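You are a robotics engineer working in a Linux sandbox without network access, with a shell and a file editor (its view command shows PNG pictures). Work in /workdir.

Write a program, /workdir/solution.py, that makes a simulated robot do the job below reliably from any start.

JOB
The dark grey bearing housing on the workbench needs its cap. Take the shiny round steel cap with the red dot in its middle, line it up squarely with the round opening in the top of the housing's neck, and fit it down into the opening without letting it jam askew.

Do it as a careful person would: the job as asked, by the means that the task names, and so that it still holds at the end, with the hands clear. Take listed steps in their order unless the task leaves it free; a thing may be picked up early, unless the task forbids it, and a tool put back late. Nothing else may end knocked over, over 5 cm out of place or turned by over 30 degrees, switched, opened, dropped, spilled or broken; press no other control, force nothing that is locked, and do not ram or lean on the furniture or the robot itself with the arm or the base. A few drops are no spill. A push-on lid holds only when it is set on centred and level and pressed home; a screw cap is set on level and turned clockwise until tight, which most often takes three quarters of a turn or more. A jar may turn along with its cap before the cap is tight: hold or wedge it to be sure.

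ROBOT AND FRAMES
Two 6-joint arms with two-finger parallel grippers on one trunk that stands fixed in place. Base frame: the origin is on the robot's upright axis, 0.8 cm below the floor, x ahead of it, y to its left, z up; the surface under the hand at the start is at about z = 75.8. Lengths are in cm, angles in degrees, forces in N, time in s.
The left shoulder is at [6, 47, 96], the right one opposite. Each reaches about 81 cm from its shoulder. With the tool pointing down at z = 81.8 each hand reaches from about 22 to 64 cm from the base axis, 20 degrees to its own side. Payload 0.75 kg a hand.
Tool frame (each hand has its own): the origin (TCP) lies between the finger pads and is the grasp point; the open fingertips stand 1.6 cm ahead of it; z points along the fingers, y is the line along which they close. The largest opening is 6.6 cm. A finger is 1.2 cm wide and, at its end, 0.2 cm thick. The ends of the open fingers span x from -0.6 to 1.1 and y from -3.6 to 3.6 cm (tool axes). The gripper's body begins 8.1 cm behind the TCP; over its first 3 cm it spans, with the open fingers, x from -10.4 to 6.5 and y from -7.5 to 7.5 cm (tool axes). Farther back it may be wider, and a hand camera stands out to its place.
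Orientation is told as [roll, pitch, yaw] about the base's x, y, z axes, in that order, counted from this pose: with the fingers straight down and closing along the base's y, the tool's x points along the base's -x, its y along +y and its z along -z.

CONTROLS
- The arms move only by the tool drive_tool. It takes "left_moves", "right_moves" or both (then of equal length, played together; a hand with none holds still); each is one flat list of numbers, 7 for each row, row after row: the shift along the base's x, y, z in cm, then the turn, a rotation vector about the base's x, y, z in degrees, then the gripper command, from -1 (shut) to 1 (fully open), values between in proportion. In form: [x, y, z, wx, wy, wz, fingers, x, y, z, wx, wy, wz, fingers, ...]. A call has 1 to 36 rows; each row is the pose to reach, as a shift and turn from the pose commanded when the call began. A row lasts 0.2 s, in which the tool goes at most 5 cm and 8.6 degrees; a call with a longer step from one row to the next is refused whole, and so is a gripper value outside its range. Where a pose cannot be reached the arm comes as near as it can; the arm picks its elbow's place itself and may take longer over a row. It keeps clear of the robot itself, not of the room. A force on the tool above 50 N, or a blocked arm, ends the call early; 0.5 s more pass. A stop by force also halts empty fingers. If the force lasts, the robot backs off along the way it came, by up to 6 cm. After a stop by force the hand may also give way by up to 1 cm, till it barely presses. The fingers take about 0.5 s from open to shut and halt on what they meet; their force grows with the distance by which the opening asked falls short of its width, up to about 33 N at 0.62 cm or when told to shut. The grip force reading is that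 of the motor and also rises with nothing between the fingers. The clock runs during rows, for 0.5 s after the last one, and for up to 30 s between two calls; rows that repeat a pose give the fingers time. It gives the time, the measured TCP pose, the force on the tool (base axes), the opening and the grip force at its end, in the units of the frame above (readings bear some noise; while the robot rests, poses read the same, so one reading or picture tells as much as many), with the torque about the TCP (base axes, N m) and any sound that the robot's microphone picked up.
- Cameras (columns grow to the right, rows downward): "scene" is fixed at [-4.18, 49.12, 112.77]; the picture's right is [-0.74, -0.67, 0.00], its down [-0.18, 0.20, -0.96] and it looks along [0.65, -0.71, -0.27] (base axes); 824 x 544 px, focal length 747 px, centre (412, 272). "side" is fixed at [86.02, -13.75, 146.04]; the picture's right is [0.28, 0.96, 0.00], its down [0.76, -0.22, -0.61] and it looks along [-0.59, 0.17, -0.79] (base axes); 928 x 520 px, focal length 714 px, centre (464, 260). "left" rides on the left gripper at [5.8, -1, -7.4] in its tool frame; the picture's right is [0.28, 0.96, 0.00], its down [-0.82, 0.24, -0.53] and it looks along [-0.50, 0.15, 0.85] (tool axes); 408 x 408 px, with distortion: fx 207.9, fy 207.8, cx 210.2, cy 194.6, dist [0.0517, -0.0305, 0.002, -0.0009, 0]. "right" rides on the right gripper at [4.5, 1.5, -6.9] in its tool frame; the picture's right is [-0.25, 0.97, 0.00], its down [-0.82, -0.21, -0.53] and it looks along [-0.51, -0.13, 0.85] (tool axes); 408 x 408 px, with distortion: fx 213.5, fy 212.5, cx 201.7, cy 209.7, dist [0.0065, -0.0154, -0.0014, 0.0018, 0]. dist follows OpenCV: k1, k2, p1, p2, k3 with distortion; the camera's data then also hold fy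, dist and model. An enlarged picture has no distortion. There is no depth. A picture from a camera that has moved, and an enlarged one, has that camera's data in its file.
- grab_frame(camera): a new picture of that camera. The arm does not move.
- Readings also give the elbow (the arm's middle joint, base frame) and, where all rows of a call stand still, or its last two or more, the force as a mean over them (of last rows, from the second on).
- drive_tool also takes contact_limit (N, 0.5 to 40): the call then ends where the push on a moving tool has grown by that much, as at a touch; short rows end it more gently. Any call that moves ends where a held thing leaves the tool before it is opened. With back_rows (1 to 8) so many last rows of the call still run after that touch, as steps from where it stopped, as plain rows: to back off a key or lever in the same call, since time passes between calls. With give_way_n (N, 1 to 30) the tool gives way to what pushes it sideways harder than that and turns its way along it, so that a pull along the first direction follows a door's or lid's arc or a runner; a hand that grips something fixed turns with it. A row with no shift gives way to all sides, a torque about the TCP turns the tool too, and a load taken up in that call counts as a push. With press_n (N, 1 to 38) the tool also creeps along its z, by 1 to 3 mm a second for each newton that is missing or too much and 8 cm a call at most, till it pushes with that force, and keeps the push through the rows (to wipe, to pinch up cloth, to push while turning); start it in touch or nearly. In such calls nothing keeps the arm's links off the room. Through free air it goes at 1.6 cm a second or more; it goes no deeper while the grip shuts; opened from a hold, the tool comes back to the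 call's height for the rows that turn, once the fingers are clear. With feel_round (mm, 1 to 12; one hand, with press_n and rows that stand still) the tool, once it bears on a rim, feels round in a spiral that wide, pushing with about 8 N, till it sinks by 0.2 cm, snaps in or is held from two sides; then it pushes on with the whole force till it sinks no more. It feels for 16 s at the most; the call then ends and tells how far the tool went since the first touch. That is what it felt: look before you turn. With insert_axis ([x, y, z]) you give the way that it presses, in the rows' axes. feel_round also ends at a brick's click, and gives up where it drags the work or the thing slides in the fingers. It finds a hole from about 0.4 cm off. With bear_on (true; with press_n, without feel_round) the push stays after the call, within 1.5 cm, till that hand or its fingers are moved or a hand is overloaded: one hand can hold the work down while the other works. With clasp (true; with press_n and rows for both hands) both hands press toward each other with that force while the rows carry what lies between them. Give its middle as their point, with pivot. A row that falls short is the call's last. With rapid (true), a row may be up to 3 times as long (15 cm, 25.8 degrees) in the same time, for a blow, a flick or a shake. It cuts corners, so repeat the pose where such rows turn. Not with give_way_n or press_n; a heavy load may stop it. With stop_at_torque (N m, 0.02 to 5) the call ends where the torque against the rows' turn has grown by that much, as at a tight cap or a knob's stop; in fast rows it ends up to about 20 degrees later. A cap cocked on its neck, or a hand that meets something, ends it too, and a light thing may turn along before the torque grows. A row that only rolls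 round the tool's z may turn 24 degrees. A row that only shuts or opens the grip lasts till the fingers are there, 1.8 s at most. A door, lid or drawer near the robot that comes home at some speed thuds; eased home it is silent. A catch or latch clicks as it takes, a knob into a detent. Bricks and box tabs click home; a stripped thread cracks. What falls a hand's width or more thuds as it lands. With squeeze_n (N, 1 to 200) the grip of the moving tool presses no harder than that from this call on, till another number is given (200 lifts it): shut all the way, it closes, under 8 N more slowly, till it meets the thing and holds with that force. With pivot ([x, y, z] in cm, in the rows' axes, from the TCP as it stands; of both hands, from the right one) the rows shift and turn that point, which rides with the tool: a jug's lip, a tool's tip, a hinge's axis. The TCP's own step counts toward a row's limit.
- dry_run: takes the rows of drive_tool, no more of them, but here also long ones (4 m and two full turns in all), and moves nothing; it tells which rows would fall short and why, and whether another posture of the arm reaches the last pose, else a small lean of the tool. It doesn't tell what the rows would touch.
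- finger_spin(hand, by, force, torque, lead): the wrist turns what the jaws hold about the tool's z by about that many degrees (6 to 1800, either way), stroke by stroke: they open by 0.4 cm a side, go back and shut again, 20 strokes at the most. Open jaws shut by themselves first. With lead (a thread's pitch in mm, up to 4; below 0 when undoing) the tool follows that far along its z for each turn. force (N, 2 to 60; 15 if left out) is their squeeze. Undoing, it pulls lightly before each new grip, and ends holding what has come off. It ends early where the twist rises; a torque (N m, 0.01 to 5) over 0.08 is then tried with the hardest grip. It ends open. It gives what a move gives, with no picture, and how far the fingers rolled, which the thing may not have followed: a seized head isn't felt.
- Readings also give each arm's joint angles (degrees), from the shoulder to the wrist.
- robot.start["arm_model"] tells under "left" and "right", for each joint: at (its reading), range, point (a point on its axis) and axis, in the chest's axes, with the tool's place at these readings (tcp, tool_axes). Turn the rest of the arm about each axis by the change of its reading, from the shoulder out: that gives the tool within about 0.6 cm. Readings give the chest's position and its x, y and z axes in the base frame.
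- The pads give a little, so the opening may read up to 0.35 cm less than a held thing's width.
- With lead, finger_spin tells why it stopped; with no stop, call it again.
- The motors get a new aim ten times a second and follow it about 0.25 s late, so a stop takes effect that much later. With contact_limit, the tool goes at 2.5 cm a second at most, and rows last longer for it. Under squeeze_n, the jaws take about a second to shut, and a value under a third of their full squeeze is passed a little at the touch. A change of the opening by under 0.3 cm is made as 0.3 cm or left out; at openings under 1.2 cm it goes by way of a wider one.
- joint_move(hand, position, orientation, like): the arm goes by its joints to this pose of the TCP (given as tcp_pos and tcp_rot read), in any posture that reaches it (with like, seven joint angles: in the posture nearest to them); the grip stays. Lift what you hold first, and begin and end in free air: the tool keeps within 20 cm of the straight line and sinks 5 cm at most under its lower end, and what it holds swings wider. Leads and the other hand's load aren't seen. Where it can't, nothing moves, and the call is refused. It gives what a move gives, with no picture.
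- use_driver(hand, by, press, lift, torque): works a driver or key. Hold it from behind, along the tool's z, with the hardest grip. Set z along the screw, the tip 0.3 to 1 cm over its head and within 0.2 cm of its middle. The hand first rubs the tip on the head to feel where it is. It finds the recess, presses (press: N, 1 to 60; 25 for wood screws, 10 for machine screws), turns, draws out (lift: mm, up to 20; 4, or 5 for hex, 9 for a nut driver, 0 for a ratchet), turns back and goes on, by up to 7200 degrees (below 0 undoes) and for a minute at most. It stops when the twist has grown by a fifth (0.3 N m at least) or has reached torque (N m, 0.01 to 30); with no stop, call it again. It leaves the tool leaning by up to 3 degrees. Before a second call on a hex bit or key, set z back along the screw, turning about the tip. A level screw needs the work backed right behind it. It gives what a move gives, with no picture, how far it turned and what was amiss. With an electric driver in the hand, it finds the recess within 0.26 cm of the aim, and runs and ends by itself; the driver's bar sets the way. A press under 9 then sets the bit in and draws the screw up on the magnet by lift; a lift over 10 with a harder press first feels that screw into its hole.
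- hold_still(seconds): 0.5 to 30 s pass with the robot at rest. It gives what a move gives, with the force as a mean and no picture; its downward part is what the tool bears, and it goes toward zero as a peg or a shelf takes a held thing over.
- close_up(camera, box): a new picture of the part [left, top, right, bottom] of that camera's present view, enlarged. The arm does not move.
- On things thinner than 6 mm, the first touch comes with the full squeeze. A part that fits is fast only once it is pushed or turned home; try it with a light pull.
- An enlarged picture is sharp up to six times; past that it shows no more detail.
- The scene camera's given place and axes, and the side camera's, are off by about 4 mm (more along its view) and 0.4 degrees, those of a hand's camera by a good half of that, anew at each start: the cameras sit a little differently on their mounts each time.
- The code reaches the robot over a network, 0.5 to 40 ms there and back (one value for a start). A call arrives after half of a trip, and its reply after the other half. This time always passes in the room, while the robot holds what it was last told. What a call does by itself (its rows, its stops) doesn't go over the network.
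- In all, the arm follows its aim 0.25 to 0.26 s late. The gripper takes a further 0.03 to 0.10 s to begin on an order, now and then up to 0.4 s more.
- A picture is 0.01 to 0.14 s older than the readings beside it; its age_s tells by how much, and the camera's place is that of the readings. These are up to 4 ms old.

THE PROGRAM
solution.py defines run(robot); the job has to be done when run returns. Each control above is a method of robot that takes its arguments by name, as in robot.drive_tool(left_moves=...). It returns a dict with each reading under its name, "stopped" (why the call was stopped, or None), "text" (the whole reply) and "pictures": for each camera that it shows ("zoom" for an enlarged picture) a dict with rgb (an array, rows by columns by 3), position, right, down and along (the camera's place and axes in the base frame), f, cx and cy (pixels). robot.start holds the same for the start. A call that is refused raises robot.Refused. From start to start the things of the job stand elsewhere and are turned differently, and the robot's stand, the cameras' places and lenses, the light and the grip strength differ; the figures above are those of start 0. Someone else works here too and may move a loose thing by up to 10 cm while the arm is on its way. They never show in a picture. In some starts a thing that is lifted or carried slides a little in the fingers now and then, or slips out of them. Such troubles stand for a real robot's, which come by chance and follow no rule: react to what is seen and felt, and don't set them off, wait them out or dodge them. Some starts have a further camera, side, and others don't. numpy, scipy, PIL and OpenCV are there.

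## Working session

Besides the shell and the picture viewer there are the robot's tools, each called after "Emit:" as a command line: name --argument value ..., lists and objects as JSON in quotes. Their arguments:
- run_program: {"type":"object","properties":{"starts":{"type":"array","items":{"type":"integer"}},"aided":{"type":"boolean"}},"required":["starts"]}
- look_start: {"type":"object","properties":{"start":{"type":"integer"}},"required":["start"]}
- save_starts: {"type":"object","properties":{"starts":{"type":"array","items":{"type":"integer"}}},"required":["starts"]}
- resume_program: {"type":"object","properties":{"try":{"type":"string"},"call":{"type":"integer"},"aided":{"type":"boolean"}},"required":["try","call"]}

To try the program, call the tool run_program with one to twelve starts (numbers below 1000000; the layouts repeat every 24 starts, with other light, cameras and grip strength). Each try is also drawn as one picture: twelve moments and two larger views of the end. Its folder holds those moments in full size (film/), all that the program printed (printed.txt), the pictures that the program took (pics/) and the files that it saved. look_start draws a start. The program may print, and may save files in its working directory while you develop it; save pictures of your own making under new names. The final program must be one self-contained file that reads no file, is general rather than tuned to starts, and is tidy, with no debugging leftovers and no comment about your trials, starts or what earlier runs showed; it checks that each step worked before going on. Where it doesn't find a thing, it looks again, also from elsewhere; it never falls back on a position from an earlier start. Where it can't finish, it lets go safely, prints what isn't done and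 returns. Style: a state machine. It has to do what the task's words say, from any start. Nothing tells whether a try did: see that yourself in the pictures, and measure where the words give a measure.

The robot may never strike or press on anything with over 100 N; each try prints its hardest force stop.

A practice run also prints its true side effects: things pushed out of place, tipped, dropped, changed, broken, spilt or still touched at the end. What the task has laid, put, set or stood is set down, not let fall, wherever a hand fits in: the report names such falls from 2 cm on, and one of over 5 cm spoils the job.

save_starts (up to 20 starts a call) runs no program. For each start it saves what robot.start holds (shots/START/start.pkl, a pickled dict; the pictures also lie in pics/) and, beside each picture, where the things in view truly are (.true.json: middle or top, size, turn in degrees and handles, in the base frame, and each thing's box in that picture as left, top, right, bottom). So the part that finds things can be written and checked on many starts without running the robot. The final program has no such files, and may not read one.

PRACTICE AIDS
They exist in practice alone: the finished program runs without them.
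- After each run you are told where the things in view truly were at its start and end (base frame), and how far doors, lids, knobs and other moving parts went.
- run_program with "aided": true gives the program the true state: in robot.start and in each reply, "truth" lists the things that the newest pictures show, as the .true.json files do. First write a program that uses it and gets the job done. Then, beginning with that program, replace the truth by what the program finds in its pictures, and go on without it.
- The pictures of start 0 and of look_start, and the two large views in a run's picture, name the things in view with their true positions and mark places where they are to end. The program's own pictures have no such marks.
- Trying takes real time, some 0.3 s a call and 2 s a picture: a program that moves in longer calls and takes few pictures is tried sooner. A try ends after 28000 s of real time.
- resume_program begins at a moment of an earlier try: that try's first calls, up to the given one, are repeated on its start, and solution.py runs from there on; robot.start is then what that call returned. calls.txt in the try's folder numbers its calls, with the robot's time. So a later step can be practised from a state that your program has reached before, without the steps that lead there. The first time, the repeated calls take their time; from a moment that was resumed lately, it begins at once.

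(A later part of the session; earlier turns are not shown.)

Emit:
run_program --starts '[198,199,200,201,202,203,204,205,206,207,208,209]'

```text
start 198: the program ran to its end; ended at 185 s after 155 calls; force stops 0; side effects: none; picture: runs/070_start198/film.png
truly, at the start (base frame, cm): steel cap middle [54.0, -11.4, 75.3], turned 95.0 degrees; bearing housing bore top [48.4, 9.0, 76.3], turned 96.0 degrees; bearing housing middle [48.4, 9.0, 78.3], turned 96.0 degrees; combination pliers middle [61.8, 0.1, 75.4], turned 82.0 degrees; combination pliers handle middle [63.5, 0.0, 75.4], turned to 0.0 degrees (shut 0.0, open 32.0)
truly, at the end (base frame, cm): steel cap middle [48.2, 9.3, 76.9], turned 138.0 degrees; bearing housing bore top [48.2, 9.2, 76.3], turned 96.0 degrees; bearing housing middle [48.2, 9.2, 78.3], turned 96.0 degrees; steel hammer middle [58.1, 38.4, 76.3], turned 137.0 degrees; bent washer middle [61.2, 27.0, 75.0], turned 91.0 degrees; bent washer's raised half middle [61.2, 25.6, 75.0], turned to 0.0 degrees (shut 0.0, open 30.0)
truly, parts that move: combination pliers handle turns from 0 (shut) to 32 (open) degrees: 0 at the start, 0 to 0 on the way, 0 at the end; bent washer's raised half turns from 0 (shut) to 30 (open) degrees: 0 at the start, 0 to 0 on the way, 0 at the end
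state: survey
state: plan
state: choose_spot
state: approach
state: look_for_cap
state: survey
state: plan
state: choose_spot
state: approach
state: grasp
state: set_down
state: plan
state: approach
state: grasp
state: carry
state: line_up
state: insert
state: release
state: inspect
state: press_flat
state: inspect
Done: the cap lies level at the bottom of the bore.

start 199: the program ran to its end; ended at 128 s after 136 calls; force stops 0; side effects: none; picture: runs/070_start199/film.png
truly, at the start (base frame, cm): 
truly, at the end (base frame, cm): 
state: survey
state: plan
state: approach
state: look_for_cap
state: survey
state: plan
state: approach
state: grasp
state: carry
state: line_up
state: insert
state: release
state: inspect
Done: the cap lies level at the bottom of the bore.

start 200: the program ran to its end; ended at 160 s after 155 calls; force stops 0; side effects: none; picture: runs/070_start200/film.png
truly, at the start (base frame, cm): steel cap middle [45.1, -12.2, 75.0], turned 94.0 degrees; bearing housing bore top [42.9, 8.1, 75.9], turned 88.0 degrees; bearing housing middle [42.9, 8.1, 78.0], turned 88.0 degrees; combination pliers middle [55.6, 3.0, 75.1], turned 84.0 degrees; combination pliers handle middle [57.4, 2.9, 75.1], turned to 0.0 degrees (shut 0.0, open 32.0); bent washer's raised half middle [62.9, 23.5, 74.6], turned to 0.0 degrees (shut 0.0, open 30.0); bent washer middle [63.0, 24.9, 74.6], turned 88.0 degrees; tied copper hank middle [70.5, 15.9, 75.5], turned 163.0 degrees; tied copper hank middle [67.7, -6.0, 75.8], turned 103.0 degrees; steel hammer middle [52.7, 35.9, 75.7], turned 50.0 degrees
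truly, at the end (base frame, cm): steel cap middle [42.9, 8.1, 76.6], turned 128.0 degrees; bearing housing bore top [42.9, 8.1, 75.9], turned 88.0 degrees; bearing housing middle [42.9, 8.1, 78.0], turned 88.0 degrees; long screwdriver middle [51.2, -39.2, 75.4], turned 96.0 degrees; steel hammer middle [52.7, 35.9, 75.7], turned 50.0 degrees; bent washer middle [63.0, 24.9, 74.6], turned 88.0 degrees; bent washer's raised half middle [62.9, 23.5, 74.6], turned to 0.0 degrees (shut 0.0, open 30.0)
truly, parts that move: combination pliers handle turns from 0 (shut) to 32 (open) degrees: 0 at the start, 0 to 0 on the way, 0 at the end; bent washer's raised half turns from 0 (shut) to 30 (open) degrees: 0 at the start, 0 to 0 on the way, 0 at the end
state: survey
state: plan
state: choose_spot
state: approach
state: grasp
state: set_down
interrupted: stopped in row 4 (right hand): the held thing left the tool; the commanded pose is now the measured one
state: recover
state: look_for_cap
state: survey
state: plan
state: choose_spot
state: approach
state: grasp
state: set_down
state: plan
state: approach
state: grasp
state: carry
state: line_up
state: insert
state: release
state: inspect
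Done: the cap lies level at the bottom of the bore.

start 201: the program ran to its end; ended at 162 s after 163 calls; force stops 0; side effects: none; picture: runs/070_start201/film.png
truly, at the start (base frame, cm): steel cap middle [45.4, -16.7, 76.3], turned 92.0 degrees; bearing housing middle [44.1, 3.7, 79.3], turned 86.0 degrees; combination pliers middle [56.2, -2.3, 76.4], turned 95.0 degrees; combination pliers handle middle [58.0, -2.0, 76.4], turned to 0.0 degrees (shut 0.0, open 32.0); bent washer's raised half middle [62.3, 24.3, 75.9], turned to 0.0 degrees (shut 0.0, open 30.0); bent washer middle [62.2, 25.7, 75.9], turned 95.0 degrees; tied copper hank middle [68.1, -10.3, 77.1], turned 101.0 degrees; steel hammer middle [53.7, 29.0, 77.2], turned 49.0 degrees; copper scrap tray middle [73.2, -17.2, 78.6], turned 91.0 degrees; long screwdriver middle [53.3, -45.6, 76.7], turned 99.0 degrees; tied copper hank middle [72.3, 14.1, 76.7], turned 144.0 degrees
truly, at the end (base frame, cm): steel cap middle [44.1, 3.7, 77.9], turned 108.0 degrees; bearing housing bore top [44.0, 3.7, 77.2], turned 86.0 degrees; bearing housing middle [44.0, 3.7, 79.3], turned 86.0 degrees; steel hammer middle [53.7, 29.0, 77.2], turned 49.0 degrees; bent washer middle [62.2, 25.7, 75.9], turned 95.0 degrees; bent washer's raised half middle [62.3, 24.3, 75.9], turned to 0.0 degrees (shut 0.0, open 30.0); long screwdriver middle [53.3, -45.6, 76.7], turned 99.0 degrees
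truly, parts that move: combination pliers handle turns from 0 (shut) to 32 (open) degrees: 0 at the start, 0 to 0 on the way, 0 at the end; bent washer's raised half turns from 0 (shut) to 30 (open) degrees: 0 at the start, 0 to 0 on the way, 0 at the end; scrap scale tare button slides from 0 (shut) to 2 (open) mm: -0 at the start, -0 to -0 on the way, -0 at the end
state: survey
state: plan
state: approach
state: grasp
state: carry
state: line_up
state: insert
state: line_up
state: insert
state: line_up
state: insert
state: release
state: inspect
Done: the cap lies level at the bottom of the bore.

start 202: the program ran to its end; ended at 121 s after 99 calls; force stops 0; side effects: none; picture: runs/070_start202/film.png
truly, at the start (base frame, cm): steel cap middle [44.4, 3.1, 76.0], turned 94.0 degrees; bearing housing bore top [41.2, 22.1, 77.0], turned 90.0 degrees; bearing housing middle [41.2, 22.1, 79.0], turned 90.0 degrees; combination pliers middle [54.0, 20.6, 76.1], turned 87.0 degrees; combination pliers handle middle [55.8, 20.6, 76.1], turned to 0.0 degrees (shut 0.0, open 32.0); bent washer middle [60.7, 41.0, 75.6], turned 146.0 degrees; bent washer's raised half middle [61.9, 40.2, 75.6], turned to 0.0 degrees (shut 0.0, open 30.0); steel hammer middle [55.0, 47.5, 76.9], turned 87.0 degrees; tied copper hank middle [67.0, 31.5, 76.4], turned 114.0 degrees; tied copper hank middle [67.1, 9.4, 76.8], turned 105.0 degrees
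truly, at the end (base frame, cm): steel cap middle [41.1, 22.2, 77.6], turned 126.0 degrees; bearing housing bore top [41.2, 22.1, 77.0], turned 90.0 degrees; bearing housing middle [41.2, 22.1, 79.0], turned 90.0 degrees; combination pliers middle [54.0, 20.6, 76.1], turned 87.0 degrees; combination pliers handle middle [55.8, 20.6, 76.1], turned to 0.0 degrees (shut 0.0, open 32.0); long screwdriver middle [57.0, -28.1, 76.4], turned 116.0 degrees; steel hammer middle [55.0, 47.5, 76.9], turned 87.0 degrees
truly, parts that move: combination pliers handle turns from 0 (shut) to 32 (open) degrees: 0 at the start, 0 to 0 on the way, 0 at the end; bent washer's raised half turns from 0 (shut) to 30 (open) degrees: 0 at the start, 0 to 0 on the way, 0 at the end
state: survey
state: plan
state: approach
state: look_for_cap
state: survey
state: plan
state: choose_spot
state: approach
state: grasp
state: set_down
state: plan
state: approach
state: grasp
state: carry
state: line_up
state: insert
state: release
state: inspect
Done: the cap lies level at the bottom of the bore.

start 203: the program ran to its end; ended at 193 s after 193 calls; force stops 0; side effects: none; picture: runs/070_start203/film.png
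truly, at the start (base frame, cm): steel cap middle [45.4, -10.7, 76.2], turned 90.0 degrees; bearing housing bore top [42.0, 8.0, 77.1], turned 91.0 degrees; bearing housing middle [42.0, 8.0, 79.2], turned 91.0 degrees; combination pliers middle [53.0, 2.7, 76.3], turned 71.0 degrees; combination pliers handle middle [54.7, 2.2, 76.3], turned to 0.0 degrees (shut 0.0, open 32.0); steel hammer middle [51.8, 27.2, 77.1], turned 108.0 degrees; long screwdriver middle [54.1, -36.3, 76.6], turned 82.0 degrees; tied copper hank middle [67.7, -6.6, 76.9], turned 99.0 degrees; copper scrap tray middle [72.6, -14.0, 78.2], turned 89.0 degrees; bent washer middle [63.8, 29.6, 75.8], turned 125.0 degrees; bent washer's raised half middle [64.6, 28.5, 75.8], turned to 0.0 degrees (shut 0.0, open 30.0); tied copper hank middle [70.6, 13.6, 76.6], turned 108.0 degrees; tied copper hank middle [76.5, -22.5, 76.9], turned 164.0 degrees
truly, at the end (base frame, cm): steel cap middle [42.0, 8.0, 77.8], turned 126.0 degrees; bearing housing bore top [42.0, 8.0, 77.1], turned 91.0 degrees; steel hammer middle [51.8, 27.2, 77.1], turned 108.0 degrees; bearing housing middle [42.0, 8.0, 79.2], turned 91.0 degrees; long screwdriver middle [54.1, -36.3, 76.6], turned 82.0 degrees; bent washer middle [63.8, 29.6, 75.8], turned 125.0 degrees; combination pliers middle [53.0, 2.7, 76.3], turned 71.0 degrees; bent washer's raised half middle [64.6, 28.5, 75.8], turned to 0.0 degrees (shut 0.0, open 30.0); combination pliers handle middle [54.7, 2.2, 76.3], turned to 0.0 degrees (shut 0.0, open 32.0)
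truly, parts that move: combination pliers handle turns from 0 (shut) to 32 (open) degrees: 0 at the start, 0 to 0 on the way, 0 at the end; bent washer's raised half turns from 0 (shut) to 30 (open) degrees: 0 at the start, 0 to 0 on the way, 0 at the end
state: survey
state: plan
state: choose_spot
state: approach
state: grasp
state: set_down
state: plan
state: approach
state: grasp
state: carry
state: line_up
state: insert
state: release
state: inspect
Done: the cap lies level at the bottom of the bore.

start 204: the program ran to its end; ended at 197 s after 195 calls; force stops 0; side effects: none; picture: runs/070_start204/film.png
truly, at the start (base frame, cm): steel cap middle [50.1, -7.3, 75.4], turned 88.0 degrees; bearing housing bore top [48.0, 12.9, 76.4], turned 84.0 degrees; bearing housing middle [48.0, 12.9, 78.4], turned 84.0 degrees; combination pliers middle [60.1, 7.9, 75.5], turned 57.0 degrees; combination pliers handle middle [61.6, 7.0, 75.5], turned to 0.0 degrees (shut 0.0, open 32.0); bent washer's raised half middle [70.0, 26.8, 75.0], turned to 0.0 degrees (shut 0.0, open 30.0); bent washer middle [70.2, 28.2, 75.0], turned 80.0 degrees; steel hammer middle [59.9, 40.9, 76.2], turned 68.0 degrees
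truly, at the end (base frame, cm): steel cap middle [47.9, 13.0, 77.0], turned 129.0 degrees; bearing housing bore top [47.9, 13.0, 76.4], turned 84.0 degrees; bearing housing middle [47.9, 13.0, 78.4], turned 84.0 degrees; long screwdriver middle [53.1, -36.4, 75.8], turned 97.0 degrees
truly, parts that move: combination pliers handle turns from 0 (shut) to 32 (open) degrees: 0 at the start, 0 to 0 on the way, 0 at the end; bent washer's raised half turns from 0 (shut) to 30 (open) degrees: 0 at the start, 0 to 0 on the way, 0 at the end
state: survey
state: plan
state: choose_spot
state: approach
state: look_for_cap
state: survey
state: plan
state: choose_spot
state: approach
state: grasp
state: set_down
state: plan
state: approach
state: grasp
state: carry
state: line_up
state: insert
state: line_up
state: insert
state: release
state: inspect
Done: the cap lies level at the bottom of the bore.

start 205: the program ran to its end; ended at 122 s after 108 calls; force stops 0; side effects: none; picture: runs/070_start205/film.png
truly, at the start (base frame, cm): steel cap middle [44.5, -7.2, 75.3], turned 90.0 degrees; bearing housing middle [44.7, 10.8, 78.3], turned 86.0 degrees; combination pliers middle [56.5, 7.1, 75.4], turned 73.0 degrees; tied copper hank middle [66.7, -4.7, 76.1], turned 94.0 degrees; bent washer middle [58.3, 26.1, 74.9], turned 125.0 degrees; combination pliers handle middle [58.3, 6.7, 75.4], turned to 0.0 degrees (shut 0.0, open 32.0); bent washer's raised half middle [59.1, 25.0, 74.9], turned to 0.0 degrees (shut 0.0, open 30.0); copper scrap tray middle [70.6, -12.0, 77.3], turned 84.0 degrees; long screwdriver middle [49.1, -41.0, 75.7], turned 117.0 degrees; tied copper hank middle [73.5, -20.2, 76.1], turned 159.0 degrees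; scrap scale tare button middle [61.9, -46.2, 76.6], slid to -0.0 (shut 0.0, open 0.2)
truly, at the end (base frame, cm): steel cap middle [44.7, 10.8, 76.9], turned 116.0 degrees; bearing housing bore top [44.7, 10.8, 76.2], turned 86.0 degrees; bearing housing middle [44.7, 10.8, 78.3], turned 86.0 degrees; long screwdriver middle [49.1, -41.0, 75.7], turned 117.0 degrees; combination pliers middle [56.5, 7.1, 75.4], turned 73.0 degrees; steel hammer middle [57.4, 39.3, 76.2], turned 63.0 degrees; combination pliers handle middle [58.3, 6.7, 75.4], turned to 0.0 degrees (shut 0.0, open 32.0); scrap scale tare button middle [61.9, -46.2, 76.6], slid to -0.0 (shut 0.0, open 0.2)
truly, parts that move: combination pliers handle turns from 0 (shut) to 32 (open) degrees: 0 at the start, 0 to 0 on the way, 0 at the end; bent washer's raised half turns from 0 (shut) to 30 (open) degrees: 0 at the start, 0 to 0 on the way, 0 at the end; scrap scale tare button slides from 0 (shut) to 2 (open) mm: -0 at the start, -0 to -0 on the way, -0 at the end
state: survey
state: plan
state: choose_spot
state: approach
state: grasp
state: set_down
state: plan
state: approach
state: grasp
state: carry
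state: line_up
state: insert
state: release
state: inspect
Done: the cap lies level at the bottom of the bore.

start 206: the program ran to its end; ended at 116 s after 91 calls; force stops 0; side effects: none; picture: runs/070_start206/film.png
truly, at the start (base frame, cm): steel cap middle [46.1, -18.0, 76.0], turned 83.0 degrees; bearing housing bore top [46.8, 1.9, 76.9], turned 87.0 degrees; bearing housing middle [46.8, 1.9, 79.0], turned 87.0 degrees; bent washer's raised half middle [58.5, 14.8, 75.6], turned to 0.0 degrees (shut 0.0, open 30.0); bent washer middle [59.6, 15.6, 75.6], turned 37.0 degrees; combination pliers middle [58.4, -4.9, 76.1], turned 93.0 degrees; combination pliers handle middle [60.1, -4.7, 76.1], turned to 0.0 degrees (shut 0.0, open 32.0); steel hammer middle [51.2, 27.5, 76.9], turned 57.0 degrees
truly, at the end (base frame, cm): steel cap middle [46.9, 1.9, 77.6], turned 89.0 degrees; bearing housing bore top [46.8, 1.9, 76.9], turned 87.0 degrees; steel hammer middle [51.2, 27.5, 76.9], turned 57.0 degrees; long screwdriver middle [51.7, -46.5, 76.4], turned 65.0 degrees; bearing housing middle [46.8, 1.9, 79.0], turned 87.0 degrees; bent washer's raised half middle [58.5, 14.8, 75.6], turned to 0.0 degrees (shut 0.0, open 30.0); bent washer middle [59.6, 15.6, 75.6], turned 37.0 degrees
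truly, parts that move: bent washer's raised half turns from 0 (shut) to 30 (open) degrees: 0 at the start, 0 to 0 on the way, 0 at the end; combination pliers handle turns from 0 (shut) to 32 (open) degrees: 0 at the start, 0 to 0 on the way, 0 at the end
state: survey
state: plan
state: approach
state: grasp
state: carry
state: line_up
state: insert
state: release
state: inspect
Done: the cap lies level at the bottom of the bore.

start 207: the program ran to its end; ended at 164 s after 156 calls; force stops 0; side effects: none; picture: runs/070_start207/film.png
truly, at the start (base frame, cm): 
truly, at the end (base frame, cm): steel cap middle [44.4, 9.8, 77.8], turned 124.0 degrees; bearing housing bore top [44.4, 9.7, 77.2], turned 87.0 degrees; bearing housing middle [44.4, 9.7, 79.2], turned 87.0 degrees; steel hammer middle [52.5, 32.1, 77.0], turned 58.0 degrees; long screwdriver middle [53.5, -38.8, 76.6], turned 95.0 degrees; bent washer's raised half middle [62.3, 26.9, 75.9], turned to 0.0 degrees (shut 0.0, open 30.0); scrap scale tare button middle [62.9, -47.2, 77.5], slid to -0.0 (shut 0.0, open 0.2)
truly, parts that move: combination pliers handle turns from 0 (shut) to 32 (open) degrees: 0 at the start, 0 to 0 on the way, 0 at the end; bent washer's raised half turns from 0 (shut) to 30 (open) degrees: 0 at the start, 0 to 0 on the way, 0 at the end; scrap scale tare button slides from 0 (shut) to 2 (open) mm: -0 at the start, -0 to -0 on the way, -0 at the end
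state: survey
state: plan
state: choose_spot
state: approach
state: look_for_cap
state: survey
state: plan
state: choose_spot
state: approach
state: grasp
state: set_down
state: plan
state: approach
state: grasp
state: carry
state: line_up
state: insert
state: line_up
state: insert
state: release
state: inspect
Done: the cap lies level at the bottom of the bore.

start 208: the program ran to its end; ended at 85 s after 69 calls; force stops 0; side effects: none; picture: runs/070_start208/film.png
truly, at the start (base frame, cm): steel cap middle [34.7, -15.4, 76.2], turned 89.0 degrees; bearing housing bore top [33.0, 5.2, 77.2], turned 89.0 degrees; bearing housing middle [33.0, 5.2, 79.2], turned 89.0 degrees; combination pliers middle [45.8, 1.7, 76.4], turned 74.0 degrees; combination pliers handle middle [47.6, 1.3, 76.4], turned to 0.0 degrees (shut 0.0, open 32.0); tied copper hank middle [57.6, -8.7, 77.0], turned 103.0 degrees; copper scrap tray middle [62.8, -15.8, 78.4], turned 93.0 degrees; long screwdriver middle [41.0, -41.2, 76.6], turned 111.0 degrees; bent washer's raised half middle [48.2, 26.0, 75.9], turned to 0.0 degrees (shut 0.0, open 30.0); bent washer middle [49.0, 27.1, 75.9], turned 57.0 degrees; tied copper hank middle [67.0, -23.9, 77.0], turned 168.0 degrees; tied copper hank middle [57.8, 11.8, 76.7], turned 89.0 degrees; steel hammer middle [39.2, 29.1, 77.0], turned 104.0 degrees
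truly, at the end (base frame, cm): steel cap middle [33.0, 5.3, 77.8], turned 125.0 degrees; bearing housing bore top [33.0, 5.2, 77.2], turned 89.0 degrees; steel hammer middle [39.2, 29.1, 77.0], turned 104.0 degrees; bent washer's raised half middle [48.2, 26.0, 75.9], turned to 0.0 degrees (shut 0.0, open 30.0); bent washer middle [49.0, 27.1, 75.9], turned 57.0 degrees; bearing housing middle [33.0, 5.2, 79.2], turned 89.0 degrees; long screwdriver middle [41.0, -41.2, 76.6], turned 111.0 degrees; combination pliers middle [45.8, 1.7, 76.4], turned 74.0 degrees; tied copper hank middle [57.8, 11.8, 76.7], turned 89.0 degrees; combination pliers handle middle [47.6, 1.3, 76.4], turned to 0.0 degrees (shut 0.0, open 32.0); tied copper hank middle [57.6, -8.7, 77.0], turned 103.0 degrees; copper scrap tray middle [62.8, -15.8, 78.4], turned 93.0 degrees
truly, parts that move: combination pliers handle turns from 0 (shut) to 32 (open) degrees: 0 at the start, 0 to 0 on the way, 0 at the end; bent washer's raised half turns from 0 (shut) to 30 (open) degrees: 0 at the start, 0 to 0 on the way, 0 at the end
state: survey
state: plan
state: approach
state: grasp
state: carry
state: line_up
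state: insert
state: release
state: inspect
Done: the cap lies level at the bottom of the bore.

start 209: the program ran to its end; ended at 170 s after 153 calls; force stops 0; side effects: none; picture: runs/070_start209/film.png
truly, at the start (base frame, cm): steel cap middle [48.3, -12.9, 76.3], turned 90.0 degrees; bearing housing bore top [49.4, 7.9, 77.2], turned 78.0 degrees; bearing housing middle [49.4, 7.9, 79.3], turned 78.0 degrees; combination pliers middle [60.7, 0.9, 76.4], turned 75.0 degrees
truly, at the end (base frame, cm): steel cap middle [49.4, 7.8, 77.9], turned 117.0 degrees; bearing housing bore top [49.4, 7.9, 77.2], turned 78.0 degrees; bearing housing middle [49.4, 7.9, 79.3], turned 78.0 degrees; long screwdriver middle [52.6, -40.9, 76.7], turned 76.0 degrees; steel hammer middle [58.0, 32.2, 77.3], turned 89.0 degrees
truly, parts that move: combination pliers handle turns from 0 (shut) to 32 (open) degrees: 0 at the start, 0 to 0 on the way, 0 at the end; bent washer's raised half turns from 0 (shut) to 30 (open) degrees: 0 at the start, 0 to 0 on the way, 0 at the end
state: survey
state: plan
state: choose_spot
state: approach
state: look_for_cap
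state: survey
state: plan
state: choose_spot
state: approach
state: grasp
state: set_down
state: plan
state: approach
state: grasp
state: carry
state: line_up
state: insert
state: line_up
state: insert
state: release
state: inspect
Done: the cap lies level at the bottom of the bore.
```

```bash
cd /workdir && python3 - <<'E'
import glob,cv2,numpy as np
T=[]
for s in range(186,210):
    d=sorted(glob.glob(f'runs/*_start{s}'))[-1]
    f=sorted(glob.glob(d+'/pics/*zoom.png'))[-1] if s!=189 else d+'/pics/090_zoom.png'
    im=cv2.resize(cv2.imread(f),(250,250),interpolation=cv2.INTER_AREA); im=(255*(im/255)**.65).astype(np.uint8)
    cv2.putText(im,str(s),(4,18),0,.6,(0,255,255),2); T.append(im)
cv2.imwrite('my/a.jpg',np.vstack([np.hstack(T[i:i+6]) for i in range(0,24,6)]))
E
md5sum solution.py runs/069_start186/solution.py runs/070_start209/solution.py; grep -c "held thing left" runs/069_*/printed.txt runs/070_*/printed.txt | grep -v ":0"; grep -nE "trace|truth|open\(|pickle|imwrite|start [0-9]" solution.py; awk 'length>120' solution.py | wc -l
```

```text
029715891f9f7a0943cab87a6594d448  solution.py
029715891f9f7a0943cab87a6594d448  runs/069_start186/solution.py
029715891f9f7a0943cab87a6594d448  runs/070_start209/solution.py
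runs/069_start187/printed.txt:1
runs/069_start189/printed.txt:1
runs/069_start190/printed.txt:1
runs/069_start191/printed.txt:3
runs/069_start194/printed.txt:2
runs/070_start200/printed.txt:1
0
```

View /workdir/my/a.jpg

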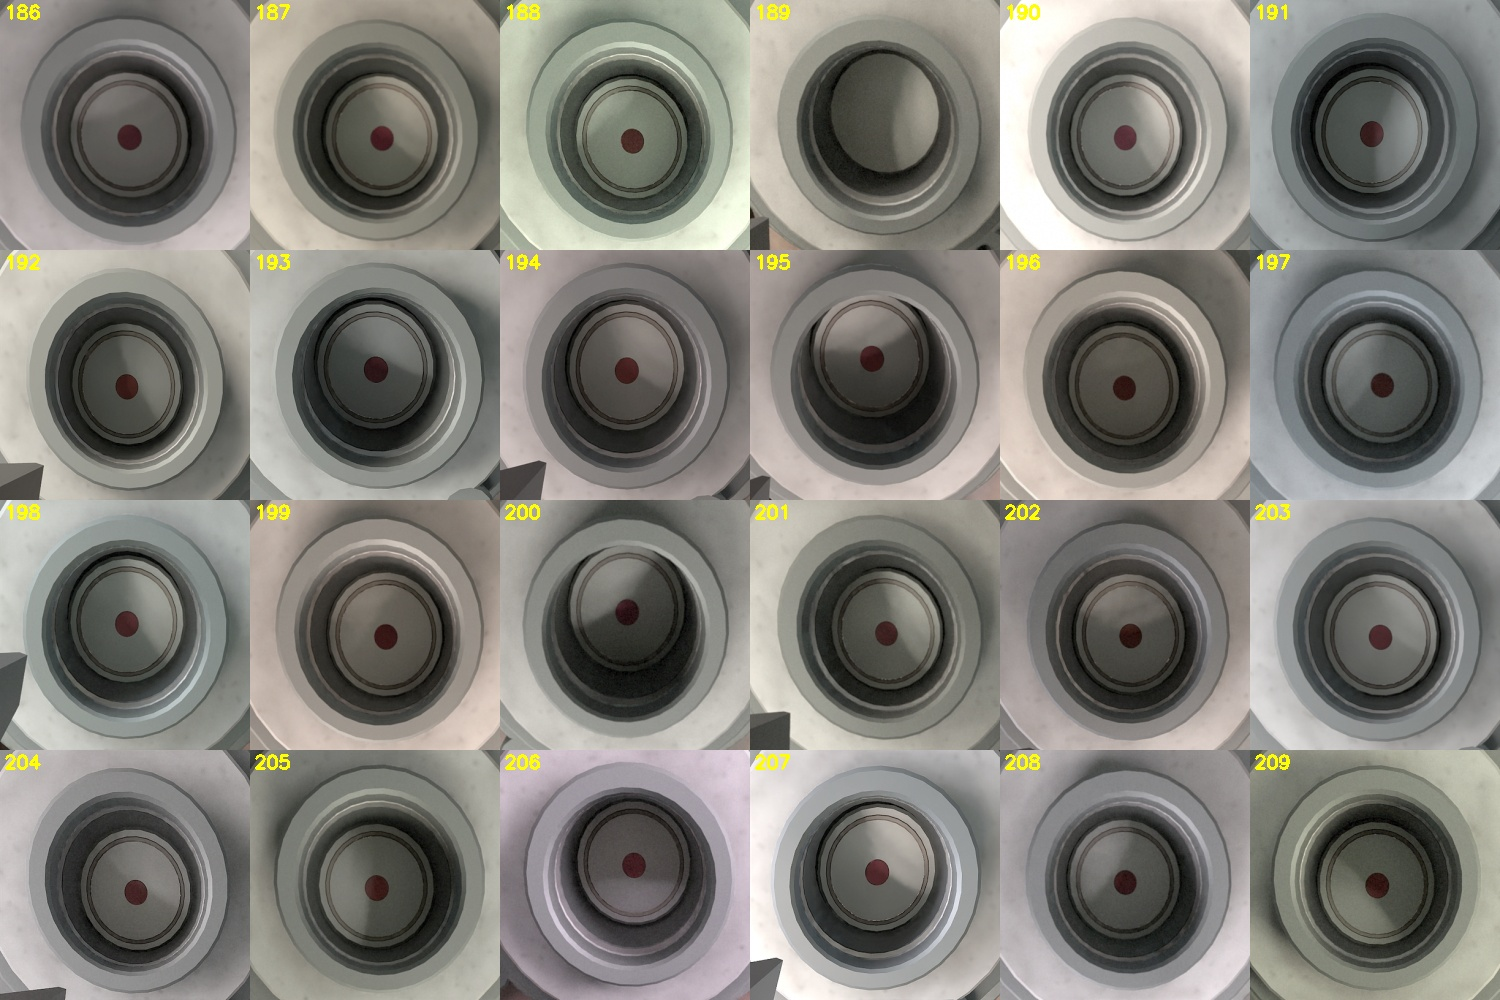

